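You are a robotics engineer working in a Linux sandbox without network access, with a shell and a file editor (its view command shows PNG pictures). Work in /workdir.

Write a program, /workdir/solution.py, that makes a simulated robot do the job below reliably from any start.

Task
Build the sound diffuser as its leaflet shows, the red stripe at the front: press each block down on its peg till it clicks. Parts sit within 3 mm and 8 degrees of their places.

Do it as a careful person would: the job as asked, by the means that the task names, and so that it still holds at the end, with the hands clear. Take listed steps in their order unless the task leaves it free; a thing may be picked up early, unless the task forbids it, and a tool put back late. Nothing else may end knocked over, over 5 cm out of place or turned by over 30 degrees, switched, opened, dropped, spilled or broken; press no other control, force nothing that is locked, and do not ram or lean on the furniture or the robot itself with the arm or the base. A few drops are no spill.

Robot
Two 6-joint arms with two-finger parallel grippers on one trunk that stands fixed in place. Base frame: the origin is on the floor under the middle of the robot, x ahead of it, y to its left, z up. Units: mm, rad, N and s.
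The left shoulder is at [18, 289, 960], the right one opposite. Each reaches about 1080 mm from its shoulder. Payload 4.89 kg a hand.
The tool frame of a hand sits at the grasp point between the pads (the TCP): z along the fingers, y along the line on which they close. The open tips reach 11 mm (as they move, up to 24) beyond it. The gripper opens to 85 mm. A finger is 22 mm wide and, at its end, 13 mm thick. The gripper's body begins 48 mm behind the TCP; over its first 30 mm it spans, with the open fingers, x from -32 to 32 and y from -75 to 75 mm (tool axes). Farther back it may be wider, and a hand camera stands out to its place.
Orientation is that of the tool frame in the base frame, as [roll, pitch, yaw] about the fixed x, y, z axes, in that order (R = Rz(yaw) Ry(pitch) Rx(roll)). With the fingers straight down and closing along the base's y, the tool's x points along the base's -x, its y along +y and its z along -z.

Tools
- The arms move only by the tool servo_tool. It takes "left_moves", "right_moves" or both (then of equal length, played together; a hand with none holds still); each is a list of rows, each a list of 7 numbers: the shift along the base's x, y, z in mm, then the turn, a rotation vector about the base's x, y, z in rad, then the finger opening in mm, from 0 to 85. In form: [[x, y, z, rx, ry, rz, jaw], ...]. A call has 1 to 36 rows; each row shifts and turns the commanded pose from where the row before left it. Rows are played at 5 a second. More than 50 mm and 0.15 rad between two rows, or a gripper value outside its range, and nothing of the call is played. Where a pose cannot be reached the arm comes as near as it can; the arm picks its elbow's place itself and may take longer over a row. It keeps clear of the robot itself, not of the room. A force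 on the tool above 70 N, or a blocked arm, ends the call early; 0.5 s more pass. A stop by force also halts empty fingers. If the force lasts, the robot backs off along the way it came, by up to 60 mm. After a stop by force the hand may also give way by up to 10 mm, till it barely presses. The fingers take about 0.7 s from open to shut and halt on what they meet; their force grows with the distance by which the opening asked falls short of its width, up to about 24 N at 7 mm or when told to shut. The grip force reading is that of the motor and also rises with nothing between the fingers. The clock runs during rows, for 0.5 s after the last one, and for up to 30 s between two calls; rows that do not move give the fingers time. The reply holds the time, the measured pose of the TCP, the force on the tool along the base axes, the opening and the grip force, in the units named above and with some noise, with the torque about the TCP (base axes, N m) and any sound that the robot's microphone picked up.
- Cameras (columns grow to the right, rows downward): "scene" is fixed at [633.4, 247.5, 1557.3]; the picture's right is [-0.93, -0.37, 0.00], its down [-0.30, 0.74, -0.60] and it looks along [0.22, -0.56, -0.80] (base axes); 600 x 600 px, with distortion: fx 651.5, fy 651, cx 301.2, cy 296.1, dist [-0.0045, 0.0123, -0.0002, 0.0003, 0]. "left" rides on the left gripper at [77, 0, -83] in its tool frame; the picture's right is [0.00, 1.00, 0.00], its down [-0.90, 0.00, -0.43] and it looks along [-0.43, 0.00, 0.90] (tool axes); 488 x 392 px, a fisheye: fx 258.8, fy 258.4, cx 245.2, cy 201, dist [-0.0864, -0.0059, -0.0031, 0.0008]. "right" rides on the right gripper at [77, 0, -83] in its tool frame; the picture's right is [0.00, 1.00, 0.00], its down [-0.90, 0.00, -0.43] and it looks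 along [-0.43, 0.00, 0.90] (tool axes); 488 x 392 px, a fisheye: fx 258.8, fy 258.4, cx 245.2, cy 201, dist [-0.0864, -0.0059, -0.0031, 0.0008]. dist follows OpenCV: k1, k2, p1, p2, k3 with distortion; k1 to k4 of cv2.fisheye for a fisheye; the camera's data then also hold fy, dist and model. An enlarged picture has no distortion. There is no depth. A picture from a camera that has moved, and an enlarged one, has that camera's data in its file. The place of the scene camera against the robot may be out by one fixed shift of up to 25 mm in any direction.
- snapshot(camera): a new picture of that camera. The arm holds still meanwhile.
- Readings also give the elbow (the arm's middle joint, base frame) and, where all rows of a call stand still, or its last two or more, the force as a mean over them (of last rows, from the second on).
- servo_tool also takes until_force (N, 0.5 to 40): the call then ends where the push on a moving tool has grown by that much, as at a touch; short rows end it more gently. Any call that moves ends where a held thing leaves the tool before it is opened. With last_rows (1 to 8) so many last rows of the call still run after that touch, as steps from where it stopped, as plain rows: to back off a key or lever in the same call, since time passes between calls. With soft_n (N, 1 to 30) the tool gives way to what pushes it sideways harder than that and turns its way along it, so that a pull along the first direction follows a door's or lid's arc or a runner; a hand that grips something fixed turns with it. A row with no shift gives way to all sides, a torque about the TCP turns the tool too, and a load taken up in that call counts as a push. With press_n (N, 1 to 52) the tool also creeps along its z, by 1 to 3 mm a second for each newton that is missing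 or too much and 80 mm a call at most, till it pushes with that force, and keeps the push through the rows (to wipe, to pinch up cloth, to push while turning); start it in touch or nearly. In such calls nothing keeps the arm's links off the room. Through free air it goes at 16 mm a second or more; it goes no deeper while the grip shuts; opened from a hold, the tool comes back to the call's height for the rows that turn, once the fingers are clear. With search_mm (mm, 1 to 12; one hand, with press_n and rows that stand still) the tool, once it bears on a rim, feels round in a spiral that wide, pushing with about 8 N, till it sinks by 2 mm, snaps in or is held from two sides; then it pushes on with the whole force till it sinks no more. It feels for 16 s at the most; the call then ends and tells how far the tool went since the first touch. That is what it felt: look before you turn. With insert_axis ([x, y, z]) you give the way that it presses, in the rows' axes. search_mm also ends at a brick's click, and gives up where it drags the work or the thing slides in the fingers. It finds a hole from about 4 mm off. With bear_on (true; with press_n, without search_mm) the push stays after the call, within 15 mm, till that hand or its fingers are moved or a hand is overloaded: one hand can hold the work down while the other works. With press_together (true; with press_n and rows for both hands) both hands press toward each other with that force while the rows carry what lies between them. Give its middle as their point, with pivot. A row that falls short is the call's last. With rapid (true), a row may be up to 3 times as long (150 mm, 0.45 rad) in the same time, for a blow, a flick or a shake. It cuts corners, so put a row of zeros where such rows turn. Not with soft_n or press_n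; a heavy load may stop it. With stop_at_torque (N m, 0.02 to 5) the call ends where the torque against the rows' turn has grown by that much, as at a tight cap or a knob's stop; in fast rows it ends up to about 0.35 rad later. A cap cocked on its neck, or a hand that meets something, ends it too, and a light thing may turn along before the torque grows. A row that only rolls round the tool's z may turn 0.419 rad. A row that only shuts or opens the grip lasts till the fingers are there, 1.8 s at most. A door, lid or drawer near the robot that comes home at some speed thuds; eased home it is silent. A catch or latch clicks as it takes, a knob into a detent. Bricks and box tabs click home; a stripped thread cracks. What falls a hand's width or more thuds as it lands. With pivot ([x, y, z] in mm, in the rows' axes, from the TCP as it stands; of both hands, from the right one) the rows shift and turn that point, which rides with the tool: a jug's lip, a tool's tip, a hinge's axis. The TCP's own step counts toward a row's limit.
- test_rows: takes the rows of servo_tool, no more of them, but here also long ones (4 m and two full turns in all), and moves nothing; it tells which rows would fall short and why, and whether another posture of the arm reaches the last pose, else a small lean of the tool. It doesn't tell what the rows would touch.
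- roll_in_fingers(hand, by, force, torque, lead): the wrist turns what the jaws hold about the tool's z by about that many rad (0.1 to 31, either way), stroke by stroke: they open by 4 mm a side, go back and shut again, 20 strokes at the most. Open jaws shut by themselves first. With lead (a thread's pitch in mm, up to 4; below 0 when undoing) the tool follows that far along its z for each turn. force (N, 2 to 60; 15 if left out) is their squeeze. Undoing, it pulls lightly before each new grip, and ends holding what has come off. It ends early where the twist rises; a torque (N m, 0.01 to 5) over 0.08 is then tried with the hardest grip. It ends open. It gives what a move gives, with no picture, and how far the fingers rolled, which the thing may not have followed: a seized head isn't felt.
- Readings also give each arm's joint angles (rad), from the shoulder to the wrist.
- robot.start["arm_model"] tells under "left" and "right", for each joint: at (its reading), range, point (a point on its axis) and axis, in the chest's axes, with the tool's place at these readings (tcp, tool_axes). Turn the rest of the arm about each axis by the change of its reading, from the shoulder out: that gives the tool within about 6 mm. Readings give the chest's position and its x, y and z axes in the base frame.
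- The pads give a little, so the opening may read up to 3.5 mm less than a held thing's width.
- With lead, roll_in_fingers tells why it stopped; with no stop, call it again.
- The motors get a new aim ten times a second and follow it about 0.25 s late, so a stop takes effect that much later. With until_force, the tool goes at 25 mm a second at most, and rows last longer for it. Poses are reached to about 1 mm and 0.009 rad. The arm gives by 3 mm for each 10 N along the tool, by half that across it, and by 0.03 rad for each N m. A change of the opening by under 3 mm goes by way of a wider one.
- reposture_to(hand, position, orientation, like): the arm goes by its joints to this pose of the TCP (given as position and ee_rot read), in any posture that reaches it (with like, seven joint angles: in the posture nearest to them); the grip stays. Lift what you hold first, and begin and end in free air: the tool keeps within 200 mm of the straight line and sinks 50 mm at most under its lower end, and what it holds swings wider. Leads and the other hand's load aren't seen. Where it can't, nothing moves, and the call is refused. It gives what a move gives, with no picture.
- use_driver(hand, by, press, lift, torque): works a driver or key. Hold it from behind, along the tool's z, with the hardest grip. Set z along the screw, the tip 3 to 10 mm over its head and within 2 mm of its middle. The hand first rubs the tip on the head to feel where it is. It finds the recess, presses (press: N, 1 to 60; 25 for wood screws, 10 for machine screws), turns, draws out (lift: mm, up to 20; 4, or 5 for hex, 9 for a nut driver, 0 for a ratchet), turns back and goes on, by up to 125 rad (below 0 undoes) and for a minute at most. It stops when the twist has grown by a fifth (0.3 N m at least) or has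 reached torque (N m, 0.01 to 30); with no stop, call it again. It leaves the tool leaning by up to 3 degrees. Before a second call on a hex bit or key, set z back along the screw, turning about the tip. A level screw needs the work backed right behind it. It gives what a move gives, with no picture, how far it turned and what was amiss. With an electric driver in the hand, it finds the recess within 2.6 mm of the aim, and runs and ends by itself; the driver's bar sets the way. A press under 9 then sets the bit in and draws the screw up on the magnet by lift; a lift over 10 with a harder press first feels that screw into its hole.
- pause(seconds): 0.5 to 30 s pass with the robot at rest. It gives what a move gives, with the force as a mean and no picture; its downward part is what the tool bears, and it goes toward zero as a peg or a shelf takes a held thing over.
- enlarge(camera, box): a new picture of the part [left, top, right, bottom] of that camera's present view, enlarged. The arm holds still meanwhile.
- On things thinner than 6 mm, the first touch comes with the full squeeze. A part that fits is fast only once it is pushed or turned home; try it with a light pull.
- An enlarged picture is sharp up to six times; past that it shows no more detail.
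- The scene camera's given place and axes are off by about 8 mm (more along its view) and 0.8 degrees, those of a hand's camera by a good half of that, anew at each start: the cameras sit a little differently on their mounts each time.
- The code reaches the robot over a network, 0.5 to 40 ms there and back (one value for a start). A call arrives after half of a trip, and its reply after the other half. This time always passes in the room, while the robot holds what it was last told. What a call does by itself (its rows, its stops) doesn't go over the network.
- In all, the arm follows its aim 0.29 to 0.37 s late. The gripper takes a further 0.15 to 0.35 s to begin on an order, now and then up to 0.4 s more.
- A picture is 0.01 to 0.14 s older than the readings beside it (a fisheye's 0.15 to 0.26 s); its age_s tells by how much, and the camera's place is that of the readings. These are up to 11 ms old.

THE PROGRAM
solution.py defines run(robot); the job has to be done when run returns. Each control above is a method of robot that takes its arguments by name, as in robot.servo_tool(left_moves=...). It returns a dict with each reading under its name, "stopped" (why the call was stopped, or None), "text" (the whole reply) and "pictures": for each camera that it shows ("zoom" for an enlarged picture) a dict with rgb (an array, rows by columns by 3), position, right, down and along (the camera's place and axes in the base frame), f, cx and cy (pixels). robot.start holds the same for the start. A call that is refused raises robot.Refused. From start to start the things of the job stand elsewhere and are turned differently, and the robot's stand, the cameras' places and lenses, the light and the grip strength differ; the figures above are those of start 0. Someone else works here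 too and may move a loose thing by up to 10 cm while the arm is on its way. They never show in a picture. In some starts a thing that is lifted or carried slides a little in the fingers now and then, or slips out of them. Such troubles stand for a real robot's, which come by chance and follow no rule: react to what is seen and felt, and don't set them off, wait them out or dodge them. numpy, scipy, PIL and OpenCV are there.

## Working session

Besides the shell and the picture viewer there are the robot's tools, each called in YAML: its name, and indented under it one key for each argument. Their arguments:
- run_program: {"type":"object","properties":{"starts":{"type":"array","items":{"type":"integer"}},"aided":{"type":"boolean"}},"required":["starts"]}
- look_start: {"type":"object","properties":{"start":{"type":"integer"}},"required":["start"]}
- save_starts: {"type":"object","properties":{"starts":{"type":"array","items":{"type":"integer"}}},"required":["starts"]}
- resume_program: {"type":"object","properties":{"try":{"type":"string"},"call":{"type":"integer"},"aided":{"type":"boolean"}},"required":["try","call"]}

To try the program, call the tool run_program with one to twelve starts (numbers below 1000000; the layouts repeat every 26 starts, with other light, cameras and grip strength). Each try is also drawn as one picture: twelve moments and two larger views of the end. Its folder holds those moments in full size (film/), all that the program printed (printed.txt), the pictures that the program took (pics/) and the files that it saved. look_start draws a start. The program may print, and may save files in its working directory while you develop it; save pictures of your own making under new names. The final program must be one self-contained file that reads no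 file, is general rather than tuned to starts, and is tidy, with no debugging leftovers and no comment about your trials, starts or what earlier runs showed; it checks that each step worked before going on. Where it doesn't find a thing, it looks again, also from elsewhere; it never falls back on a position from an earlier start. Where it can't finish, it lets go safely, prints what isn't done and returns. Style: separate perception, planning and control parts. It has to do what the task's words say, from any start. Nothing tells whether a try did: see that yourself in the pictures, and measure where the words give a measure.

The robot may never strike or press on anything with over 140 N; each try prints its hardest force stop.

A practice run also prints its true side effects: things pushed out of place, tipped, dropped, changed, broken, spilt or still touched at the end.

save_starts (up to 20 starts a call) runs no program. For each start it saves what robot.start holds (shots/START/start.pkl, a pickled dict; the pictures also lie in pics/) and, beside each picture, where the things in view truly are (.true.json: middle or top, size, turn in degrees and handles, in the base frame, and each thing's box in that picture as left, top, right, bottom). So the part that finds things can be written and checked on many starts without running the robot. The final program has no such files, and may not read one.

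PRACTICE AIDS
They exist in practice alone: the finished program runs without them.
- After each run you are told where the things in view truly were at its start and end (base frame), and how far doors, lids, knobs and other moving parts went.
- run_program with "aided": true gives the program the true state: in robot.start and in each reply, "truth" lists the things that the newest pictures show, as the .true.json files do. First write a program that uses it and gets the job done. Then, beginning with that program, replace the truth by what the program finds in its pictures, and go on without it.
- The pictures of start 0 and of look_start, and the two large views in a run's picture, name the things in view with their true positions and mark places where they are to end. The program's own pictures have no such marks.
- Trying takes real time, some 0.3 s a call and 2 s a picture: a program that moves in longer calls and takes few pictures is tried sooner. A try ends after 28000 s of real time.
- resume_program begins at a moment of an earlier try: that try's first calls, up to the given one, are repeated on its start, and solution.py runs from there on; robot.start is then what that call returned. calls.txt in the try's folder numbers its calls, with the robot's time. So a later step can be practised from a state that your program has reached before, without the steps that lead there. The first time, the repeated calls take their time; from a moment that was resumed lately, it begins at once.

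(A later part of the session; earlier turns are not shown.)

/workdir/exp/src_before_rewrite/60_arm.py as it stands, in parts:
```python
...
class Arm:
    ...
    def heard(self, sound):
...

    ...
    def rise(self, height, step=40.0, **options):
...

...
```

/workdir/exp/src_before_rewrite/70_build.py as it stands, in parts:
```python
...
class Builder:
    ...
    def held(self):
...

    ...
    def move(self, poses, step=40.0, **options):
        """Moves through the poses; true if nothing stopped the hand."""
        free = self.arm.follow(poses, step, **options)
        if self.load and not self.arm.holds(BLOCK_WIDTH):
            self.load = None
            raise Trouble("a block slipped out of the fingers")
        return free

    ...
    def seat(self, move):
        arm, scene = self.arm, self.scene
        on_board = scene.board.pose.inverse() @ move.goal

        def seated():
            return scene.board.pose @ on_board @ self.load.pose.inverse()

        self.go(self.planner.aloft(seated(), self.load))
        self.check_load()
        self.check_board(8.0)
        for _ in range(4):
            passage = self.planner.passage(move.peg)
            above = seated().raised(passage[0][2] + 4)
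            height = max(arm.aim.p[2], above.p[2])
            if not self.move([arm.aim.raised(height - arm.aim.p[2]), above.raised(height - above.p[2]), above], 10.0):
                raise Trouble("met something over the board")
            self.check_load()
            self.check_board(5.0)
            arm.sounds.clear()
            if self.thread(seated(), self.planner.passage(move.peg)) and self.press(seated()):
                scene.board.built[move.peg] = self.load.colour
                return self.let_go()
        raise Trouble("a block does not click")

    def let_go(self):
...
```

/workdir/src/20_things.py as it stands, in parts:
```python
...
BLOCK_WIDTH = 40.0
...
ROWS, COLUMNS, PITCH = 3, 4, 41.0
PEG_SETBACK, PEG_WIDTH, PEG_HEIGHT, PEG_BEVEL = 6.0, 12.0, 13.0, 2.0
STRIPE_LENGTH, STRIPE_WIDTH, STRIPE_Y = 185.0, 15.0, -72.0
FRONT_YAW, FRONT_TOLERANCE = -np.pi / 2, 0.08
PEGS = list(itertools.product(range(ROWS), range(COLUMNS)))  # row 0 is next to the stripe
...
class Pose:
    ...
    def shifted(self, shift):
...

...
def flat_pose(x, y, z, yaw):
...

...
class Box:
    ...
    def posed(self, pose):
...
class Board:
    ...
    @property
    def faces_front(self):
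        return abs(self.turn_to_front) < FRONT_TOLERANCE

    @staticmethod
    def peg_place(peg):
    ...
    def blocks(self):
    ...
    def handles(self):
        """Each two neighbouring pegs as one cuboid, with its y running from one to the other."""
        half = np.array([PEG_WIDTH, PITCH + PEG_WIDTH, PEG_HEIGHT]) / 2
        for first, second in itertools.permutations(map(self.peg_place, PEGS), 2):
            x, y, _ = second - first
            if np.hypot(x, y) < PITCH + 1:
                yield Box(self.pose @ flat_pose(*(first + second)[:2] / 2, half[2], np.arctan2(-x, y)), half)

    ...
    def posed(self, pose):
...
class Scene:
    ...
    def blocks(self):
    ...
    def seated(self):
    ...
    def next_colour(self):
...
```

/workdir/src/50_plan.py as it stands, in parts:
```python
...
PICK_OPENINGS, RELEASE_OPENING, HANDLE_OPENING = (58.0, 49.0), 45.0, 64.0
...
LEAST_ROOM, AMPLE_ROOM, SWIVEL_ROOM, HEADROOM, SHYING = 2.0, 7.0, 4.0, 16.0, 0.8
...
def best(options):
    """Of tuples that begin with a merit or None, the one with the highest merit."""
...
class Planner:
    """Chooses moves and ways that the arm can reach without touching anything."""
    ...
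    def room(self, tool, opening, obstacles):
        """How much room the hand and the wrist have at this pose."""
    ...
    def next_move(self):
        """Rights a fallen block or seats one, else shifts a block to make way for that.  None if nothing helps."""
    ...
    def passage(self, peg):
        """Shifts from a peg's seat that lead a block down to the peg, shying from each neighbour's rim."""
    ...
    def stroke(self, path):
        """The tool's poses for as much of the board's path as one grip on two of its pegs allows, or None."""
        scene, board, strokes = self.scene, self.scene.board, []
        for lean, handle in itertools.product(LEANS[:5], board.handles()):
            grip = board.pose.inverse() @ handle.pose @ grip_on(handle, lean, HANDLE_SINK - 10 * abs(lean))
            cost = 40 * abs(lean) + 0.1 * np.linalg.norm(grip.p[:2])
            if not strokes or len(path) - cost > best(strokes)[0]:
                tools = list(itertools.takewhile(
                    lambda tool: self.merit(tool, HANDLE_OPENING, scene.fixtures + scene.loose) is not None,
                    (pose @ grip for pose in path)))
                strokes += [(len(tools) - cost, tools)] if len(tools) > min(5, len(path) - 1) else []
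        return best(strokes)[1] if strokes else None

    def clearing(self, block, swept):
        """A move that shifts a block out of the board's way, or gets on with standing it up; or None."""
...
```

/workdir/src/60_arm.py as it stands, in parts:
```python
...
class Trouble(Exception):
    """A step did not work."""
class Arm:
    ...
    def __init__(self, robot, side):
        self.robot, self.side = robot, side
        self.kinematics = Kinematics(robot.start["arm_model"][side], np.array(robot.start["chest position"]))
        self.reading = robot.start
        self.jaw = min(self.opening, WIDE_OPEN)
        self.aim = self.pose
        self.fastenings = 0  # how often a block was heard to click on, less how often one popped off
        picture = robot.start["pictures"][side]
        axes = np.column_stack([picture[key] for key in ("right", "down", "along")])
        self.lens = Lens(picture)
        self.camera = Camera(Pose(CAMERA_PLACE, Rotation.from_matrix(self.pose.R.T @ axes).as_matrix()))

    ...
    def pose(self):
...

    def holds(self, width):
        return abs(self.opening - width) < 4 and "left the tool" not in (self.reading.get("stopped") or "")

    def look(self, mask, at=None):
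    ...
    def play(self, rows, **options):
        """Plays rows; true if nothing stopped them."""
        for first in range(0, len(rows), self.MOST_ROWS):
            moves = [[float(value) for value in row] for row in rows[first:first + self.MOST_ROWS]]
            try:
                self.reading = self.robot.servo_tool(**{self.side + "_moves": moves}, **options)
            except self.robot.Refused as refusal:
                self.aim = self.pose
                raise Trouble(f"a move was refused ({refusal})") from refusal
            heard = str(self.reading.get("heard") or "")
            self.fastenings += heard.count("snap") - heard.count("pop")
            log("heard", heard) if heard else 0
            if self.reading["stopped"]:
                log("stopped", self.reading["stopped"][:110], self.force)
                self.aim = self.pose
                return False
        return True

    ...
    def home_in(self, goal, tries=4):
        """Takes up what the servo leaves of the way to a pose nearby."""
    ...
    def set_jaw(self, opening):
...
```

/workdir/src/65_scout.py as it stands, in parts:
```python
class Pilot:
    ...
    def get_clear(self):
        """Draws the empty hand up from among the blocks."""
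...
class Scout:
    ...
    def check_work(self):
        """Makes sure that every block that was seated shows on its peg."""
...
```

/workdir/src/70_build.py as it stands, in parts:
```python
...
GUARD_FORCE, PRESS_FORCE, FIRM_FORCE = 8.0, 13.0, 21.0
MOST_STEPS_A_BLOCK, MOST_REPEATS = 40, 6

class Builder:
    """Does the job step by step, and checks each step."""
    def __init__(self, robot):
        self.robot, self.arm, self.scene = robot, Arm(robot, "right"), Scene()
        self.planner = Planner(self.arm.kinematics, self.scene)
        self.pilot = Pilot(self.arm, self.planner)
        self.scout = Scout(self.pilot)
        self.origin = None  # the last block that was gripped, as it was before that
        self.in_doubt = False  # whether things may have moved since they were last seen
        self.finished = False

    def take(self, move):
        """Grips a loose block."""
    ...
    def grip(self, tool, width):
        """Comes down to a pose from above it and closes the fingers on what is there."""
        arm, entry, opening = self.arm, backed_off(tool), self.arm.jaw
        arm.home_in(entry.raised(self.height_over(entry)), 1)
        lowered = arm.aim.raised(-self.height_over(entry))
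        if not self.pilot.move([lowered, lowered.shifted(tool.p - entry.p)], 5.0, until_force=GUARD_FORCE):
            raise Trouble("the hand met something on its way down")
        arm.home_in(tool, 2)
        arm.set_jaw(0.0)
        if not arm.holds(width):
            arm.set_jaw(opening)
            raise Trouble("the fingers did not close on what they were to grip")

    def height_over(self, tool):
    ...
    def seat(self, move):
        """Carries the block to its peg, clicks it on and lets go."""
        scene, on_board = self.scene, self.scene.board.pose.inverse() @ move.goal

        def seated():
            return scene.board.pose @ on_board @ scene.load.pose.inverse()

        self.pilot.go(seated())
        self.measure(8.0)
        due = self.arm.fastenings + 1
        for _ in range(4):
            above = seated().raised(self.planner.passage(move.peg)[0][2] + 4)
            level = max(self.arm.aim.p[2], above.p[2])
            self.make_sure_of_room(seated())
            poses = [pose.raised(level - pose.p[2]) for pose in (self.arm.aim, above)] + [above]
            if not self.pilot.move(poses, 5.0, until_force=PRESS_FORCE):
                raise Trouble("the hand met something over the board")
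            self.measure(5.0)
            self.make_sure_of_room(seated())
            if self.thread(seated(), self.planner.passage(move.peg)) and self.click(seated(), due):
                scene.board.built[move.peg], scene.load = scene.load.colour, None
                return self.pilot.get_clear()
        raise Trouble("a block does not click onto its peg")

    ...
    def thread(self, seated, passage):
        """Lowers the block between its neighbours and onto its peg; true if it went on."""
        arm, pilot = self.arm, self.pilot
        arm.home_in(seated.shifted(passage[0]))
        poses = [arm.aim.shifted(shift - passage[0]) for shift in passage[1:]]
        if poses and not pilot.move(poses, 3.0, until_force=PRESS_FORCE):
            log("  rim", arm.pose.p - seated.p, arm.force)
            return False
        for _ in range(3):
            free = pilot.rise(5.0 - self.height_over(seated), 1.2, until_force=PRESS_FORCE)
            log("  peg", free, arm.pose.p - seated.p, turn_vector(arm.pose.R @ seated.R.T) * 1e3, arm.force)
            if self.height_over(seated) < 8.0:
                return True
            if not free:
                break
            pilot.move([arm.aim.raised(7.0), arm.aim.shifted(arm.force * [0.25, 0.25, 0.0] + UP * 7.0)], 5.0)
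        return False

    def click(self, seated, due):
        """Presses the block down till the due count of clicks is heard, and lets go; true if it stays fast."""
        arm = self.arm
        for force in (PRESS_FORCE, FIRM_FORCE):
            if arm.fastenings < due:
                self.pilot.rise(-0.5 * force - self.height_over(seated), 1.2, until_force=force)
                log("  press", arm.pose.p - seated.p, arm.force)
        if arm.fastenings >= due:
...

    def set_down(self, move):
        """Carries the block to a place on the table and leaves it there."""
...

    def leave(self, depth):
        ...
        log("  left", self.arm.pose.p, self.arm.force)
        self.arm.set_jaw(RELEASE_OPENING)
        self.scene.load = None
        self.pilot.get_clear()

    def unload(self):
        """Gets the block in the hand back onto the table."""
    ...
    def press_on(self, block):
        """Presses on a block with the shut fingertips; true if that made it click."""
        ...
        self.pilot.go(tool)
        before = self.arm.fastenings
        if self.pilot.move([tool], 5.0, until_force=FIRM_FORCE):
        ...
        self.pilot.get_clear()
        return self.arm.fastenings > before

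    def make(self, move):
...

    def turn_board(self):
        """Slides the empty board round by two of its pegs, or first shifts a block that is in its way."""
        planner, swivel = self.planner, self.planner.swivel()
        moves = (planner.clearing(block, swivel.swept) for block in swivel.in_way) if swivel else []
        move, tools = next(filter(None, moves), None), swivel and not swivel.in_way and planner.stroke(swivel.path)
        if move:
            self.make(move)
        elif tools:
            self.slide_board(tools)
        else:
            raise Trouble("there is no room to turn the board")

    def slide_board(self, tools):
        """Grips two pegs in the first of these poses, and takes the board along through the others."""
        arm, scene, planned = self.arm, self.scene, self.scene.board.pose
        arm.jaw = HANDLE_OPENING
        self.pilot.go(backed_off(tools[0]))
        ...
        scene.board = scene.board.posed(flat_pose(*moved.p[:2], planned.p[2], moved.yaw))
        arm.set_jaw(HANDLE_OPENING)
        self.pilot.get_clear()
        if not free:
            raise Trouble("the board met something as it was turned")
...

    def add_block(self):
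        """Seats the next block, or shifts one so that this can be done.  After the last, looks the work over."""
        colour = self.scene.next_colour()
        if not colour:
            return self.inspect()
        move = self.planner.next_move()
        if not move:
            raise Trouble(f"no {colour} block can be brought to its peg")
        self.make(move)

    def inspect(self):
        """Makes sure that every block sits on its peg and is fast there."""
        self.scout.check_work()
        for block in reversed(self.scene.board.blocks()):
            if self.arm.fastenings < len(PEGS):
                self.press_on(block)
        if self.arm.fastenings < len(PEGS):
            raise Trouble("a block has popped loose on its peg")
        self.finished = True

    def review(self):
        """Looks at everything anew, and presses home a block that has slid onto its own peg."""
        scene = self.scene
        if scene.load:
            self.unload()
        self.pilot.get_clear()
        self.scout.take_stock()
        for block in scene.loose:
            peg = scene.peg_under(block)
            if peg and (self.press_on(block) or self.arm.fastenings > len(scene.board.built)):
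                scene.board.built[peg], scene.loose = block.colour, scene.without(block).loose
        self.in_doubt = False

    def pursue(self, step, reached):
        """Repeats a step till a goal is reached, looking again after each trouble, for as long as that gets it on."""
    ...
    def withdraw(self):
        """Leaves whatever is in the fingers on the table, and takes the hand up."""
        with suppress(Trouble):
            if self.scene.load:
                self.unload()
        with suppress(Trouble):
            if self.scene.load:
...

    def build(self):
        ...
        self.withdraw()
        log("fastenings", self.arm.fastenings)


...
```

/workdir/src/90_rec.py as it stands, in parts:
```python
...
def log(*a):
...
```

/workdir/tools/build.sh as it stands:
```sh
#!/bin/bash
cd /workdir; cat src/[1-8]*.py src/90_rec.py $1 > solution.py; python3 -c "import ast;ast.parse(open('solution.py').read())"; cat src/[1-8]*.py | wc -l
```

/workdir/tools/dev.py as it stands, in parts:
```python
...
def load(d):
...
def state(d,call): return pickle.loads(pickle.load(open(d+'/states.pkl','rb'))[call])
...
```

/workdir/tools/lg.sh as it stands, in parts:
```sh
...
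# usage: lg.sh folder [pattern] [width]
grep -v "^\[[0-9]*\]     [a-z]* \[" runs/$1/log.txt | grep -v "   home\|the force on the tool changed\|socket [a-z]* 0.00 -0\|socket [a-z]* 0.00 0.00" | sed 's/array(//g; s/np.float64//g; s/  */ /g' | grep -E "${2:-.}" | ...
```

```bash
cd /workdir && awk -F'[][]' '$2>=100 && $2<=215' runs/025_start46/log.txt | sed 's/array(//g; s/np.float64//g; s/  */ /g' | cut -c1-170; echo; grep -E "pushed|fastenings|heard" runs/025_start46/log.txt | cut -c1-120; cat tools/dev.py
```

```text
[100] home [0.4 0.05 0.09] [-4.94 -2.2 4.38]
[101] home [-0.4 0.25 -0.61] [ 0.14 5.73 -4.66]
[103] peg True [-0.7 -0.05 4.01] [-0.14 -5.73 4.66] [-0.38 -0.16 -0.08]
[104] heard snap
[104] stopped stopped in row 10 (right hand): the force on the tool changed by as much as was asked; the commanded pose now [ 0.1 -0.2 0.2]
[104] press [-0.2 0.45 0.91] [ 0.1 -0.2 0.2]
[110] take orange [ 677.27 -462.52 768.06] [ 0.66 -0.27 0. ] M(1.00 1.00 94)
[110] others [M(0.91 0.82 111), M(1.00 0.82 103)]
[110] move tilt 0.00 58.0 (0, 2)
[110] home [1.07 0.38 0. ] [-3.5 -5.07 2.86]
[112] home [-0.83 -1.42 0.99] [ 1.55 2.04 -6.14]
[113] home [-0.23 0.48 -0.01] [1.55 2.03 2.86]
[116] held [-0.34 -0.3 0.88] [ 1.59 -6.53 -3.27] M(1.00 1.00 74)
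[118] held [-0.02 0.02 -0.05] [-0.2 3.09 0.25] M(1.00 1.00 74)
[119] board [-0.13 0.65 0. ] -4.9 M(0.88 0.99 341)
[121] held [-0.01 0. 0.01] [ 0.22 -0.86 0.14] M(1.00 1.00 74)
[122] board [-0.2 0.28 0. ] 0.8 M(0.88 0.99 342)
[122] home [-1.14 0.43 -2.75] [ 0.29 -4.71 4.9 ]
[123] home [ 0.06 -0.07 -0.55] [-3.69 7.36 -4.1 ]
[124] home [-0.14 -0.17 -0.35] [ 0.29 -4.71 4.9 ]
[125] home [-0.04 -0.07 0.85] [ 4.45 4.23 -4.1 ]
[128] peg True [ 0.24 -0.62 4.35] [1.72 6.68 4.09] [-1.38 0.74 -0.3 ]
[129] heard snap
[129] stopped stopped in row 10 (right hand): the force on the tool changed by as much as was asked; the commanded pose now [-0.8 0.8 0.9]
[129] press [-0.16 -0.32 0.95] [-0.8 0.8 0.9]
[131] heard pop
[132] heard snap
[135] heard thud
[136] take orange [ 889.59 -137.22 768.06] [-0.03 -0.53 0. ] M(1.00 1.00 94)
[136] others [M(0.88 1.00 150), M(1.00 0.56 48)]
[136] move tilt 0.00 58.0 (1, 0)
[136] home [ 0.69 -1.32 0. ] [-1.63 -1.97 -0.26]
[138] home [-1.31 0.78 0.89] [-1.63 -1.97 -2.26]
[139] home [ 0.79 -0.12 0.49] [ 1.78 6.09 -2.26]
[142] held [-0.46 0.27 0.69] [ 5.21 10.83 -1.7 ] M(0.99 1.00 74)
[144] held [0.02 0.02 0.16] [-0.62 -9.31 0.91] M(1.00 1.00 74)
[145] board [8.06 4.49 0. ] 18.2 M(0.31 0.33 473)
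[145] TROUBLE the board is not where it was
[147] held [ 0.07 0.01 -0.07] [-0.21 2.03 1.21] M(1.00 1.00 74)
[149] stopped stopped in row 6 (right hand): the force on the tool changed by as much as was asked; the commanded pose now l [-0.8 0.3 -0.3]
[149] left [ 889.5 -137.2 797.3] [-0.8 0.3 -0.3]
[165] relocate M(0.45 0.51 2236)
[165] socket brown 0.00 -0.17
[165] socket brown 0.00 -0.14
[165] socket brown 0.00 -0.17
[165] socket teal 0.00 -0.11
[165] socket teal 0.00 -0.12
[165] socket teal 0.00 -0.17
[165] socket orange 0.00 -0.15
[165] socket orange 0.00 -0.14
[165] stock 8 4 [ 735.18 -286.65 758.56] []
[167] take orange [ 889.43 -137.67 768.06] [ 0.08 -0.39 0. ] M(1.00 1.00 94)
[167] others []
[167] move tilt 0.00 58.0 (2, 3)
[167] home [ 0.43 -1.87 0. ] [-2.28 1.16 3.84]
[169] home [-0.27 1.23 0.19] [-4.24 0.74 -5.16]
[170] home [ 0.13 -0.07 0.19] [ 3.66 -2.92 3.84]
[173] held [-0.33 0.14 0.79] [ 2.15 -1.83 0.64] M(0.99 1.00 74)
[175] held [ 0.04 -0.03 -0.09] [-0.1 1.55 -3.65] M(1.00 1.00 74)
[176] board [0.23 0.16 0. ] -0.2 M(0.87 0.96 645)
[178] held [-0.01 -0.02 0.02] [-0.71 -1.57 -0.84] M(0.98 1.00 74)
[179] board [-0.21 0.04 0. ] -1.5 M(0.90 0.97 585)
[179] home [-0.79 -0.38 -4.42] [-2.23 6.35 2.89]
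[180] home [-0.69 -0.48 0.08] [ 6.43 2.75 -6.13]
[181] home [ 0.41 -0.18 -0.32] [ 0.88 -5.41 2.87]
[182] home [0.61 0.02 0.08] [-7.79 -1.78 2.93]
[185] peg True [-0.14 0.45 4.62] [-6.08 -0.75 -1.87] [-0.29 -0.67 0.04]
[186] heard snap
[186] stopped stopped in row 10 (right hand): the force on the tool changed by as much as was asked; the commanded pose now [-0.9 0.2 0.7]
[186] press [0.16 0.45 1.12] [-0.9 0.2 0.7]
[192] take orange [ 838.09 -538.73 768.06] [-0.06 -0.99 0. ] M(0.99 1.00 94)
[192] others [M(0.71 0.68 72), M(0.88 0.98 174)]
[192] move tilt 0.65 58.0 (1, 0)
[192] home [ 0.27 -1.36 0. ] [-3.32 5.04 10.31]
[194] home [-0.63 1.84 -0.08] [3.96 0.73 1.67]
[195] home [ 0.97 -0.16 -0.18] [3.96 0.73 1.67]
[198] held [-0.29 -0.43 0.68] [-0.17 7.14 -3.18] M(0.96 0.96 71)
[200] held [-0.07 -0.03 -0.49] [ 0.35 -10.95 -2.23] M(0.99 0.96 71)
[201] board [-0.24 -0.47 0. ] 3.9 M(0.92 0.97 629)
[203] held [-0.03 -0. 0.14] [-0.01 4.54 -0.73] M(0.99 0.98 71)
[204] board [0.13 0.11 0. ] -0.2 M(0.89 0.96 561)
[204] home [ 1.21 -0.13 -3.33] [ 1.62 0.99 -0.32]
[205] home [-0.39 0.97 0.17] [ 1.62 0.99 -0.32]
[206] home [ 0.11 -0.73 -0.73] [-3.07 -7.31 -0.77]
[207] home [0.51 0.17 0.37] [ 1.62 0.99 -0.32]
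[210] peg True [ 0.21 -0.38 4.93] [-0.93 2.95 0.33] [-2.46 0.59 0.27]
[211] heard snap
[211] stopped stopped in row 11 (right hand): the force on the tool changed by as much as was asked; the commanded pose now [0.3 0.3 0.9]
[211] press [-0.29 -0.28 0.43] [0.3 0.3 0.9]

[56] heard snap
[81] heard snap
[104] heard snap
[129] heard snap
[131] heard pop
[132] heard snap
[135] heard thud
[186] heard snap
[211] heard snap
[236] heard snap
[261] heard snap
[286] heard snap
[307] heard snap
[388] heard snap
[414] heard snap
[425] fastenings 12
import sys,glob,pickle,time,numpy as np,cv2,os
sys.path.insert(0,'/workdir/tools')
from mont import mont
np.set_printoptions(suppress=True,precision=2,linewidth=200)
def log(*a): pass
for f in sorted(glob.glob('/workdir/src/[1-8]*.py')): exec(compile(open(f).read(),f,'exec'),globals())
def tool_of(r,side='right'): return Pose(np.array(r[side+'_position'],float),Rotation.from_euler('xyz',r[side+'_ee_rot']).as_matrix())
def load(d):
    s,calls=pickle.load(open(d+'/rec.pkl','rb')); last=s
    pic=s['pictures']['right']; A=np.c_[pic['right'],pic['down'],pic['along']]
    cam=Camera(Pose(CAMERA_PLACE,Rotation.from_matrix(tool_of(s).R.T@A).as_matrix())); V=[]
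    for i,(n,kw,r) in enumerate(calls):
        if isinstance(r,str): continue
        if 'right_position' in r: last=r
        if n in('snapshot','enlarge') and kw['camera']=='right':
            v=View(list(r['pictures'].values())[0],cam,tool_of(last),finger_boxes(last['right_opening'])+BODY_BOXES); v.call=i+1; v.truth=r.get('truth'); V.append(v)
    return s,calls,cam,V
def true_things(s,calls=()):
    T={}
    for t in s['truth']+[t for c in calls[-1:] for t in c[2].get('truth',[]) if 'leaflet' in t['name']]: T[(t['name'],tuple(t['centre']))]=t
    T=list(T.values()); b=[t for t in T if 'board' in t['name']][0]
    board=Board(flat_pose(*b['centre'][:2],758,np.radians(b['yaw'])))
    blocks=[Block.at(t['name'].split()[0],flat_pose(*t['centre'][:2],740+t['size'][2]/2,np.radians(t['yaw']))) for t in T if 'block' in t['name']]
    return board,blocks,T
def draw(v,pts_list,scale=2):
    im=cv2.resize(v.rgb[...,::-1].astype('uint8'),None,fx=scale,fy=scale,interpolation=cv2.INTER_CUBIC)
    for P,col in pts_list:
        if len(P):
            for u in v.project(P): cv2.circle(im,tuple(np.round((u+.5)*scale-.5).astype(int)),1,col,-1)
    return im

Match.__repr__=lambda m:'M(%.2f %.2f %d)'%(m.edges,m.paint,m.sight)
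def calibrated(d):
    s,calls,cam,V=load(d); p,R,cam.table_paint,bp,bR=pickle.load(open(d+'/cal.pkl','rb')); cam.mount=Pose(p,R)
    return s,calls,cam,V,Board(Pose(bp,bR))

PATTERN=dict(zip(PEGS,[{'c':'cream','t':'teal','o':'orange','b':'brown'}[c] for c in 'ctobobcttcbo']))
def true_scene(n):
    import json
    s=pickle.load(open(f'/workdir/shots/{n}/start.pkl','rb'))
    s['truth']=[t for f in glob.glob(f'/workdir/shots/{n}/pics/*.true.json') for t in json.load(open(f))['things']]
    b,blocks,T=true_things(s); fx=[]; s['T']=T
    for t in T:
        if t['name']=='diffuser leaflet': fx+=Leaflet(flat_pose(*t['centre'][:2],740,np.radians(t['yaw']))@flat_pose(127,-96.5,0,0)).solids()
        if 'feeder' in t['name']: fx.append(Feeder(flat_pose(*t['centre'],0),FEEDER/2).with_label())
    if len(fx)==1: fx+=Leaflet(flat_pose(max(max(k.pose.p[0] for k in blocks)+45,b.plate().corners()[:,0].max()+30),b.pose.p[1]-110,740,-np.pi/2)).solids()
    hull=cv2.convexHull(np.vstack([k.corners()[:,:2] for k in blocks+[b.plate(),fx[0]]]).astype('f'))
    return Kinematics(s['arm_model']['right'],np.array(s['chest position'])),Scene(b,blocks,fx,PATTERN,hull)
import types
_mod=types.ModuleType('sol'); sys.modules['sol']=_mod
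for _n,_c in list(globals().items()):
    if isinstance(_c,type): setattr(_mod,_n,_c)
def state(d,call): return pickle.loads(pickle.load(open(d+'/states.pkl','rb'))[call])
def views_of(d):
    s,calls,cam,V=load(d); c=state(d,len(calls))[1]['camera']; cam.mount,cam.table_paint=c.mount,c.table_paint
    return s,calls,{v.call:v for v in V}
def views_before(d,c,n):
    s,calls=pickle.load(open(d+'/rec.pkl','rb')); cam=state(d,c)[1]['camera']; last=s; out=[]
    for i,(name,kw,r) in enumerate(calls[:c]):
        if isinstance(r,str): continue
        if 'right_position' in r: last=r
        if name in('snapshot','enlarge'): out.append((list(r['pictures'].values())[0],last))
    return [View(p,cam,tool_of(l),finger_boxes(l['right_opening'])+BODY_BOXES) for p,l in out[-n:]]
```

View /workdir/runs/025_start46/film.png

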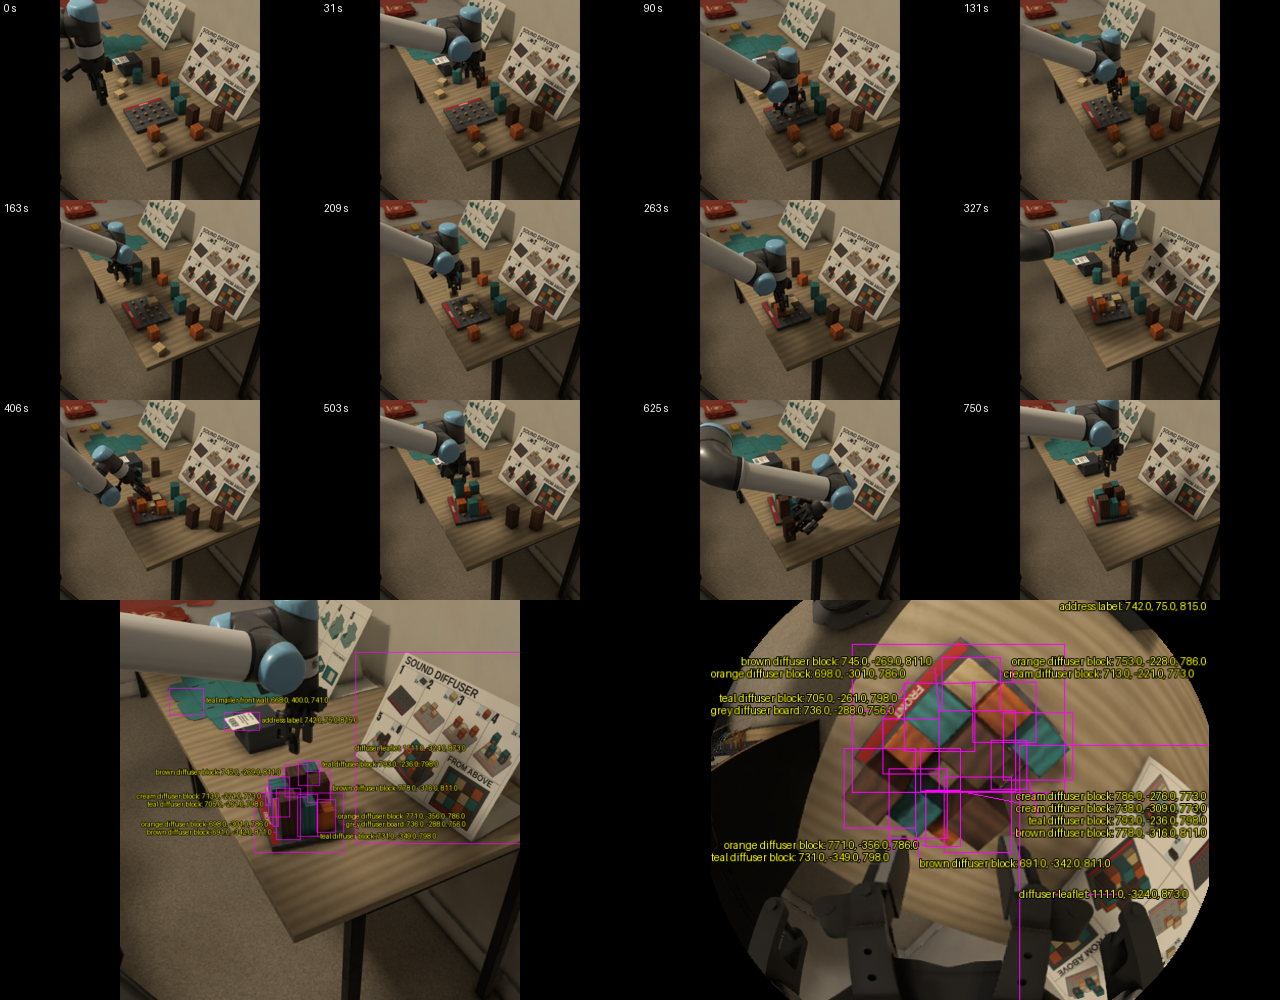

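```bash
cd /workdir && cat > exp/t26.py <<'E'
exec(open('/workdir/tools/dev.py').read())
for c in range(128,137):
    own,arm=state('runs/025_start46',c); print(c,'jaw asked',arm['jaw'],'aim',arm['aim'].p,'fast',arm['fastenings'],'built',len(own['scene'].board.built), list(own['scene'].board.built.items()) if c==133 else '')
E
python3 exp/t26.py; grep -E "pushed|pop" -A1 runs/02[2-5]*/log.txt | sed 's/  */ /g' | cut -c1-130 | grep -v "^--" | head -70; grep -E "stock|TROUBLE|turn|work" runs/024_start33/log.txt | cut -c1-200
```

```text
128 jaw asked 0.0 aim [ 678.37 -323.44  819.14] fast 3 built 3 
129 jaw asked 0.0 aim [ 678.37 -323.44  808.3 ] fast 3 built 3 
130 jaw asked 0.0 aim [ 678.5 -323.6  813.7] fast 4 built 3 
131 jaw asked 45.0 aim [ 678.5 -323.6  813.7] fast 4 built 3 
132 jaw asked 0.0 aim [ 678.5 -323.6  813.7] fast 3 built 3 
133 jaw asked 0.0 aim [ 678.5  -323.51  838.7 ] fast 4 built 4 [((2, 1), 'cream'), ((1, 2), 'cream'), ((0, 0), 'cream'), ((0, 2), 'orange')]
134 jaw asked 0.0 aim [ 678.5  -323.51  883.84] fast 4 built 4 
135 jaw asked 58.0 aim [ 889.62 -136.69  883.84] fast 4 built 4 
136 jaw asked 58.0 aim [ 889.62 -136.69  883.84] fast 4 built 4 
runs/022_start0/log.txt:[464] heard pop, pop, pop
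runs/022_start0/log.txt-[464] turned [-1.21 0.1 0.65] [0.02, 0.02, -0.68] [ 1.51 1.26 -1.2 ] [ -0.55 5.01 -17.59] 43.5 9
runs/022_start0/log.txt:[473] heard pop
runs/022_start0/log.txt-[482] work M(0.84 0.79 2619) [ 813.08 -238.25 758.47] -94.2 [-0.11 0.47 0. ] -3.2 [M(0.75 0.45 98), M(0.77
runs/022_start0/log.txt:[485] pushed [ 1.08 0.49 -13.5 ] [-0.9 0.6 2.4]
runs/022_start0/log.txt-[489] heard snap
runs/022_start0/log.txt:[489] pushed [ -0.39 -0.95 -13.5 ] [-2.9 -0.2 2.8]
runs/022_start0/log.txt-[493] stopped stopped in row 19 (right hand): the force on the tool changed by as much as was asked; the c
runs/022_start0/log.txt:[493] pushed [ 0.06 0.87 -13.6 ] [-0.5 -0.5 3.3]
runs/022_start0/log.txt-[497] stopped stopped in row 18 (right hand): the force on the tool changed by as much as was asked; the c
runs/022_start0/log.txt:[497] pushed [ -1.01 -1.28 -13.6 ] [-1.2 -0.6 2.4]
runs/022_start0/log.txt-[502] stopped stopped in row 17 (right hand): the force on the tool changed by as much as was asked; the c
runs/022_start0/log.txt:[502] pushed [ 0.59 -0.1 -13.5 ] [-0.6 -0.2 3.5]
runs/022_start0/log.txt-[507] stopped stopped in row 17 (right hand): the force on the tool changed by as much as was asked; the c
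runs/022_start0/log.txt:[507] pushed [ -0.2 0.71 -13.5 ] [-1.2 -0.9 2.4]
runs/022_start0/log.txt-[512] stopped stopped in row 17 (right hand): the force on the tool changed by as much as was asked; the c
runs/022_start0/log.txt:[512] pushed [ 0.24 -0.1 -13.4 ] [-0.2 0.1 2.6]
runs/022_start0/log.txt:[514] TROUBLE a block has popped loose on its peg
runs/022_start0/log.txt-[527] relocate M(0.90 0.87 4542)
runs/022_start0/log.txt:[536] pushed [ -0.77 0.16 -13.5 ] [-0.8 -0.1 2.6]
runs/022_start0/log.txt-[540] stopped stopped in row 18 (right hand): the force on the tool changed by as much as was asked; the c
runs/022_start0/log.txt:[540] pushed [ 0.32 0.39 -13.5 ] [-0.2 0.7 3.7]
runs/022_start0/log.txt-[544] stopped stopped in row 18 (right hand): the force on the tool changed by as much as was asked; the c
runs/022_start0/log.txt:[544] pushed [ -0.66 -0.11 -13.5 ] [0.1 0. 3.6]
runs/022_start0/log.txt-[548] stopped stopped in row 18 (right hand): the force on the tool changed by as much as was asked; the c
runs/022_start0/log.txt:[548] pushed [ 0.14 0.87 -13.6 ] [-0.9 -0.2 2.4]
runs/022_start0/log.txt-[553] stopped stopped in row 18 (right hand): the force on the tool changed by as much as was asked; the c
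runs/022_start0/log.txt:[553] pushed [ -0.29 -0.09 -13.5 ] [-2.3 -1.5 3. ]
runs/022_start0/log.txt-[558] stopped stopped in row 17 (right hand): the force on the tool changed by as much as was asked; the c
runs/022_start0/log.txt:[558] pushed [ 0.2 -0.62 -13.6 ] [-2. 1.1 3.7]
runs/022_start0/log.txt-[563] stopped stopped in row 18 (right hand): the force on the tool changed by as much as was asked; the c
runs/022_start0/log.txt:[563] pushed [ 0.52 0.47 -13.6 ] [-1.4 3.1 2.6]
runs/022_start0/log.txt:[565] TROUBLE a block has popped loose on its peg
runs/022_start0/log.txt-[578] relocate M(0.91 0.86 4556)
runs/022_start0/log.txt:[587] pushed [ -0.4 -0.18 -13.6 ] [-3. 0.2 3.5]
runs/022_start0/log.txt-[591] stopped stopped in row 18 (right hand): the force on the tool changed by as much as was asked; the c
runs/022_start0/log.txt:[591] pushed [ -1.05 0.18 -13.5 ] [-1.6 0.2 3.6]
runs/022_start0/log.txt-[595] stopped stopped in row 18 (right hand): the force on the tool changed by as much as was asked; the c
runs/022_start0/log.txt:[595] pushed [ 0.99 -0.81 -13.5 ] [-0.8 0.5 2.1]
runs/022_start0/log.txt-[599] stopped stopped in row 17 (right hand): the force on the tool changed by as much as was asked; the c
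runs/022_start0/log.txt:[599] pushed [ -0.19 0.35 -13.4 ] [-1.6 -0.5 3.2]
runs/022_start0/log.txt-[604] stopped stopped in row 19 (right hand): the force on the tool changed by as much as was asked; the c
runs/022_start0/log.txt:[604] pushed [ -0.86 -0.58 -13.6 ] [-0.4 -1.5 3.2]
runs/022_start0/log.txt-[609] stopped stopped in row 18 (right hand): the force on the tool changed by as much as was asked; the c
runs/022_start0/log.txt:[609] pushed [ 0.54 0.45 -13.6 ] [-0.5 0.3 3. ]
runs/022_start0/log.txt-[614] stopped stopped in row 18 (right hand): the force on the tool changed by as much as was asked; the c
runs/022_start0/log.txt:[614] pushed [ -0.93 -0.86 -13.6 ] [-1.3 1.2 3.4]
runs/022_start0/log.txt:[616] TROUBLE a block has popped loose on its peg
runs/022_start0/log.txt-[617] fastenings 10
runs/022_start19/log.txt:[324] heard pop, pop, pop
runs/022_start19/log.txt-[324] turned [-0.26 1.42 0.5 ] [0.06, 0.05, 0.54] [ 0.91 -0.4 0.24] [ 1.58 2.01 15.59] 40.4 9
runs/022_start19/log.txt:[330] heard pop
runs/022_start19/log.txt-[331] heard snap
runs/022_start19/log.txt:[345] pushed [ 0.39 0.75 -13.86] [-0.6 1.9 2.7]
runs/022_start19/log.txt-[349] stopped stopped in row 17 (right hand): the force on the tool changed by as much as was asked; the 
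runs/022_start19/log.txt:[349] pushed [ -0.22 -0.75 -13.96] [-0.8 -0.2 0.8]
runs/022_start19/log.txt-[353] stopped stopped in row 17 (right hand): the force on the tool changed by as much as was asked; the 
runs/022_start19/log.txt:[353] pushed [ -0.43 -0.01 -13.76] [-0.4 -0.8 3.2]
runs/022_start19/log.txt-[357] stopped stopped in row 18 (right hand): the force on the tool changed by as much as was asked; the 
runs/022_start19/log.txt:[357] pushed [ 1.41 1.01 -14.06] [-0.4 1.1 3.6]
runs/022_start19/log.txt-[362] stopped stopped in row 19 (right hand): the force on the tool changed by as much as was asked; the 
runs/022_start19/log.txt:[362] pushed [ -0.65 -0.37 -13.76] [ 0.1 -0.9 1.1]
runs/022_start19/log.txt-[367] stopped stopped in row 17 (right hand): the force on the tool changed by as much as was asked; the 
runs/022_start19/log.txt:[367] pushed [ -0.53 -0.1 -13.96] [-1.7 0.3 2.6]
runs/022_start19/log.txt-[372] stopped stopped in row 18 (right hand): the force on the tool changed by as much as was asked; the 
runs/022_start19/log.txt:[372] pushed [ 0.93 1.07 -13.86] [-1.8 0.7 3.2]
runs/022_start19/log.txt:[374] TROUBLE a block has popped loose on its peg
runs/022_start19/log.txt-[387] relocate M(0.89 0.87 4041)
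runs/022_start19/log.txt:[396] pushed [ -0.61 1.02 -13.86] [ 0.4 -0.5 2.3]
runs/022_start19/log.txt-[400] stopped stopped in row 17 (right hand): the force on the tool changed by as much as was asked; the 
[21] stock 12 0 [ 946.59 -318.24  758.52] []
[49] stock 12 0 [ 946.42 -318.32  758.52] []
[57] turn 29 tilt 0.01 [ 20.   -13.26  23.48] 94 [ 0.55 -2.31  1.47] 53.4
[58]   turned True [-0.75  0.64  0.27] [0.0, -0.16, -0.19] [ 0.24 -0.25  0.35] [ 0.   -0.59  2.37] 53.4
[62] TROUBLE the board is not where it was
[75] stock 12 0 [ 904.25 -361.53  758.52] []
[83] turn 3 tilt 0.00 [-0.17  6.08 22.38] 5 [-0.68 -0.53  0.36] 52.7
[84]   turned True [-0.02  0.24  0.53] [-0.23, -0.02, -0.11] [ 0.17 -0.04  0.05] [-1.59  0.01 -2.03] 52.7
[232] stock 7 5 [ 904.77 -361.74  758.52] []
[413] work M(0.89 0.75 3066) [ 905.25 -361.45  758.52] -90.3 [ 0.17 -0.12  0.  ] 0.0 [M(0.81 0.63 434), M(0.81 0.94 308)]
```

```bash
cd /workdir && cp -r src exp/src_025 && python3 - <<'E'
import re
def sub(f,a,b):
    s=open(f).read(); assert s.count(a)==1,(f,a,s.count(a)); open(f,'w').write(s.replace(a,b))
T='src/20_things.py'
sub(T,"FRONT_YAW, FRONT_TOLERANCE = -np.pi / 2, 0.08","FRONT_YAW, FRONT_TOLERANCE = -np.pi / 2, np.radians(8.0)")
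sub(T,'''    def faces_front(self):
        return abs(self.turn_to_front) < FRONT_TOLERANCE
''','''    def faces_front(self):
        """An empty board is held to half the tolerance, which leaves the rest for the building."""
        return abs(self.turn_to_front) < FRONT_TOLERANCE * (1.0 if self.built else 0.5)
''')
sub(T,'''        """Each two neighbouring pegs as one cuboid, with its y running from one to the other."""
        half = np.array([PEG_WIDTH, PITCH + PEG_WIDTH, PEG_HEIGHT]) / 2
        for first, second in itertools.permutations(map(self.peg_place, PEGS), 2):
''','''        """Each two neighbouring free pegs as one cuboid, with its y running from one to the other."""
        half = np.array([PEG_WIDTH, PITCH + PEG_WIDTH, PEG_HEIGHT]) / 2
        places = [self.peg_place(peg) for peg in PEGS if peg not in self.built]
        for first, second in itertools.permutations(places, 2):
''')
P='src/50_plan.py'
sub(P,'''            if not strokes or len(path) - cost > best(strokes)[0]:
''','''            promising = not strokes or len(path) - cost > best(strokes)[0]
            if promising and self.room(board.pose @ grip, HANDLE_OPENING, board.blocks()) > LEAST_ROOM:
''')
A='src/60_arm.py'
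sub(A,'''        self.fastenings = 0  # how often a block was heard to click on, less how often one popped off
''','''        self.clicks = self.pops = 0  # how often a block was heard to click on, and to pop loose
''')
sub(A,'''            self.fastenings += heard.count("snap") - heard.count("pop")
''','''            self.clicks += heard.count("snap")
            self.pops += heard.count("pop")
''')
B='src/70_build.py'
sub(B,"MOST_STEPS_A_BLOCK, MOST_REPEATS = 40, 6","MOST_STEPS_A_BLOCK, MOST_REPEATS, MOST_FAILED_TURNS = 40, 6, 4")
sub(B,'''        self.finished = False

''','''        self.failed_turns = 0  # how often in a row a step in turning the board has failed
        self.pops_heeded = 0
        self.finished = False

    @property
    def fast(self):
        """How many blocks are fast on their pegs, by what has been heard."""
        return self.arm.clicks - self.arm.pops

''')
sub(B,'''        due = self.arm.fastenings + 1
''','')
sub(B,'''            if self.thread(seated(), self.planner.passage(move.peg)) and self.click(seated(), due):
                scene.board.built[move.peg], scene.load = scene.load.colour, None
                return self.pilot.get_clear()
''','''            if self.click(seated(), self.planner.passage(move.peg)):
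                scene.board.built[move.peg], scene.load = scene.load.colour, None
                self.pilot.rise(-1.2, settle=False)
                return self.let_go()
''')
sub(B,'''        arm, pilot = self.arm, self.pilot
        arm.home_in(seated.shifted(passage[0]))
''','''        arm, pilot, clicks = self.arm, self.pilot, self.arm.clicks
        arm.home_in(seated.shifted(passage[0]))
''')
sub(B,'''            if self.height_over(seated) < 8.0:
''','''            if self.height_over(seated) < 8.0 or arm.clicks > clicks:
''')
s=open(B).read()
i,j=s.index("    def click(self"),s.index("    def set_down(self")
s=s[:i]+'''    def click(self, seated, passage):
        """Brings the block onto its peg and presses it down; true if it was heard to click."""
        arm, clicks = self.arm, self.arm.clicks
        if self.thread(seated, passage):
            for force in (PRESS_FORCE, FIRM_FORCE):
                if arm.clicks == clicks:
                    self.pilot.rise(-0.5 * force - self.height_over(seated), 1.2, until_force=force)
                    log("  press", arm.pose.p - seated.p, arm.force)
        return arm.clicks > clicks

    def let_go(self, opening=RELEASE_OPENING):
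        self.arm.set_jaw(opening)
        self.scene.load = None
        self.pilot.get_clear()

'''+s[j:]
i,j=s.index("    def turn_board(self"),s.index("    def slide_board(self")
s=s[:i]+'''    def turn_board(self):
        """Slides the board round, or first shifts a block that is in its way; false if neither can be done."""
        planner, swivel = self.planner, self.planner.swivel()
        if not swivel or self.failed_turns == MOST_FAILED_TURNS:
            return False
        move = next(filter(None, (planner.clearing(block, swivel.swept) for block in swivel.in_way)), None)
        tools = None if swivel.in_way else planner.stroke(swivel.path)
        self.failed_turns += 1
        if move:
            self.make(move)
        elif tools:
            self.slide_board(tools)
        self.failed_turns = 0
        return bool(move or tools)

'''+s[j:]
i,j=s.index("    def add_block(self"),s.index("    def review(self")
s=s[:i]+'''    def add_block(self):
        """Seats the next block, or shifts one so that this can be done."""
        move = self.planner.next_move()
        if not move:
            raise Trouble(f"no {self.scene.next_colour()} block can be brought to its peg")
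        self.make(move)

    def secure(self):
        """Presses on the seated blocks, the newest first, till as many are fast as are seated."""
        self.pops_heeded = self.arm.pops
        for block in reversed(self.scene.board.blocks()):
            if self.fast < self.scene.seated:
                self.press_on(block)

    def inspect(self):
        """Makes sure that every block sits on its peg and is fast there."""
        self.scout.check_work()
        self.secure()
        if self.fast < len(PEGS):
            raise Trouble("a block has popped loose on its peg")
        self.finished = True

    def advance(self):
        """Does the step that is due."""
        if not self.scene.next_colour():
            self.inspect()
        elif self.arm.pops > self.pops_heeded:
            self.secure()
        elif self.scene.board.faces_front or not self.turn_board():
            self.add_block()

'''+s[j:]
open(B,'w').write(s)
sub(B,'''        self.arm.set_jaw(RELEASE_OPENING)
        self.scene.load = None
        self.pilot.get_clear()

    def unload''','''        self.let_go()

    def unload''')
sub(B,'''        arm.set_jaw(HANDLE_OPENING)
        self.pilot.get_clear()
''','''        self.let_go(HANDLE_OPENING)
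''')
sub(B,"before = self.arm.fastenings","clicks = self.arm.clicks")
sub(B,"return self.arm.fastenings > before","return self.arm.clicks > clicks")
sub(B,"self.arm.fastenings > len(scene.board.built)","self.fast > scene.seated")
sub(B,'''            with suppress(Trouble):
                self.pursue(self.turn_board, lambda: scene.board.faces_front)
            self.pursue(self.add_block, lambda: self.finished)
''','''            self.pursue(self.advance, lambda: self.finished)
''')
sub(B,'log("fastenings", self.arm.fastenings)','log("fastenings", self.fast)')
E
grep -n fastenings src/*.py; cat exp/x6.py; cat exp/t18.py
```

```text
src/70_build.py:293:        log("fastenings", self.fast)
def experiment(robot):
    b=Builder(robot); arm=b.arm
    rng=np.random.default_rng(int(abs(robot.start['right_position'][0])*100))
    plan={int(k):str(rng.choice(['travel','travel','travel','hover','thread'])) for k in rng.choice(np.arange(1,13),2,replace=False)}
    log('PLAN',plan); count=[0]; play=arm.play; take=b.take
    def take2(move):
        take(move); count[0]+=bool(move.peg)
    def play2(rows,**options):
        phase=plan.get(count[0]) if b.scene.load else None
        step=max(np.linalg.norm(r[:3]) for r in rows) if rows else 0
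        if (phase=='travel' and step>20) or (phase=='hover' and 5<step<10.1 and not options) or (phase=='thread' and options.get('until_force')==PRESS_FORCE):
            del plan[count[0]]
            k=int(rng.integers(1,max(len(rows)-2,2)))
            log('DROP',phase,k,len(rows),b.scene.load.colour)
            rows=[list(r) for r in rows[:k]]; rows[-1][6]=47.; rows+=[[0,0,0,0,0,0,47.]]*3+[[0,0,0,0,0,0,0.]]*2
            if phase!='travel': rows=rows[:-2]
            play(rows); arm.aim=arm.pose
            arm.reading=dict(arm.reading,stopped='left the tool')
            if phase!='travel': arm.jaw=47.
            return False
        return play(rows,**options)
    arm.play=play2; b.take=take2
    global _state
    def _state():
        _STATES[len(_REC[0].calls)] = _pickle.dumps(({"scene": b.scene, "in_doubt": b.in_doubt},{k: v for k, v in b.arm.__dict__.items() if k not in ("robot", "reading","play")}))
    b.build()
exec(open('/workdir/tools/dev.py').read())
for n in map(int,sys.argv[1:]):
    kin,sc=true_scene(n); P=Planner(kin,sc); out=[]; p0=sc.board.pose.p; t0=time.time()
    for k in range(8):
        if sc.board.faces_front: break
        sw=P.swivel(); path,in_way,swept=sw.path,sw.in_way,sw.swept
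        if in_way:
            m=next(filter(None,(P.clearing(b,swept) for b in in_way)),None)
            if not m: out.append('NOCLEAR %s'%[(b.colour,b.pose.p) for b in in_way]); break
            out.append('%s %s'%(m.block.colour,(m.goal.p-m.start.p)[:2])); sc.loose=sc.without(m.block).loose+[m.block.posed(m.goal)]; continue
        T=P.stroke(path)
        if not T: out.append('FAIL'); break
        new=T[-1]@T[0].inverse()@sc.board.pose; out.append('%.0f(tilt %.2f off %.0f)'%(np.degrees(wrap(new.yaw-sc.board.pose.yaw)),np.arccos(min(1,-T[0].R[2,2])),np.linalg.norm((T[0].p-sc.board.pose.p)[:2]))); sc.board=sc.board.posed(new)
    t1=time.time(); seq=''
    for k in range(20):
        if not sc.next_colour(): break
        m=P.next_move()
        if not m: seq+='FAIL'; break
        sc.loose=sc.without(m.block).loose
        if m.peg: sc.board.built[m.peg]=m.block.colour; seq+='%d'%round(10*np.arccos(min(1,-(m.goal@m.grip).R[2,2])))
        else: sc.loose.append(m.block.posed(m.goal)); seq+='s'
    print(n,p0[:2],out,'left %.0f'%np.degrees(sc.board.turn_to_front),'shift',(sc.board.pose.p-p0)[:2],'%.0fs'%(t1-t0),seq,flush=True)
```

```bash
cd /workdir && python3 - <<'E'
def sub(f,a,b):
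    s=open(f).read(); assert s.count(a)==1,(f,a,s.count(a)); open(f,'w').write(s.replace(a,b))
sub('src/60_arm.py','''    def holds(self, width):
        return abs(self.opening - width) < 4 and "left the tool" not in (self.reading.get("stopped") or "")
''','''    @property
    def empty_handed(self):
        """Whether shut fingers have lost what they held."""
        return self.opening < BLOCK_WIDTH / 2 or "left the tool" in (self.reading.get("stopped") or "")
''')
sub('src/65_scout.py',"not self.arm.holds(BLOCK_WIDTH)","self.arm.empty_handed")
sub('src/70_build.py',"if not arm.holds(width):","if abs(arm.opening - width) > 4:")
E
cat > exp/t27.py <<'E'
exec(open('/workdir/tools/dev.py').read())
for d in sys.argv[1:]:
    S=pickle.load(open(d+'/states.pkl','rb')); out=[]; seen=set()
    for c in sorted(S):
        own,arm=pickle.loads(S[c]); sc=own['scene']
        if not sc.board or sc.load or sc.seated in seen or not sc.seated or sc.seated>10: continue
        seen.add(sc.seated); t=time.time()
        sc.board=sc.board.posed(sc.board.pose@flat_pose(0,0,0,0.2)); P=Planner(arm['kinematics'],sc)
        sw=P.swivel(); T=sw and not sw.in_way and P.stroke(sw.path)
        out.append('%d:%s/%.0fs'%(sc.seated,'none' if not sw else 'way' if sw.in_way else '%d of %d'%(len(T),len(sw.path)) if T else '-',time.time()-t))
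    print(d,*out,flush=True)
E
python3 exp/t27.py runs/025_start46 runs/025_start40 runs/025_start43 runs/024_start33
```

```text
runs/025_start46 1:5 of 5/1s 2:5 of 5/1s 3:5 of 5/1s 4:5 of 5/1s 5:-/0s 6:-/0s 7:-/0s 8:-/0s 9:-/0s 10:-/0s
runs/025_start40 1:4 of 4/1s 2:4 of 4/1s 3:4 of 4/1s 4:4 of 4/0s 5:4 of 4/0s 6:-/0s 7:-/0s 8:-/0s 9:-/0s 10:-/0s
runs/025_start43 1:4 of 4/1s 2:4 of 4/1s 3:4 of 4/1s 4:4 of 4/1s 5:-/1s 6:-/0s 7:-/0s 8:-/0s 9:-/0s 10:-/0sTraceback (most recent call last):
  File "/workdir/exp/t27.py", line 9, in <module>
    sw=P.swivel(); T=sw and not sw.in_way and P.stroke(sw.path)
                                              ~~~~~~~~^^^^^^^^^
  File "/workdir/src/50_plan.py", line 318, in stroke
    tools = list(itertools.takewhile(
        lambda tool: self.merit(tool, HANDLE_OPENING, scene.fixtures + scene.loose) is not None,
        (pose @ grip for pose in path)))
  File "/workdir/src/50_plan.py", line 319, in <lambda>
    lambda tool: self.merit(tool, HANDLE_OPENING, scene.fixtures + scene.loose) is not None,
                 ~~~~~~~~~~^^^^^^^^^^^^^^^^^^^^^^^^^^^^^^^^^^^^^^^^^^^^^^^^^^^^
  File "/workdir/src/50_plan.py", line 129, in merit
    failures = sum(map(tool.near, self.scene.tried))
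                                  ^^^^^^^^^^^^^^^^
AttributeError: 'Scene' object has no attribute 'tried'
```

```bash
cd /workdir && cat > exp/x8.py <<'E'
def experiment(robot):
    b=Builder(robot); arm=b.arm; advance=b.advance; done=set()
    def advance2():
        global FRONT_YAW
        n=b.scene.seated
        if n not in done:
            done.add(n)
            if n==3: FRONT_YAW+=0.25; log('TEST askew')
            if n==4: FRONT_YAW-=0.25; log('TEST back')
            if n==7:
                arm.pops+=1; log('TEST pop'); advance(); arm.clicks+=1; return
        advance()
    b.advance=advance2
    b.build()
E
tools/build.sh exp/x8.py
```

```text
1999
```

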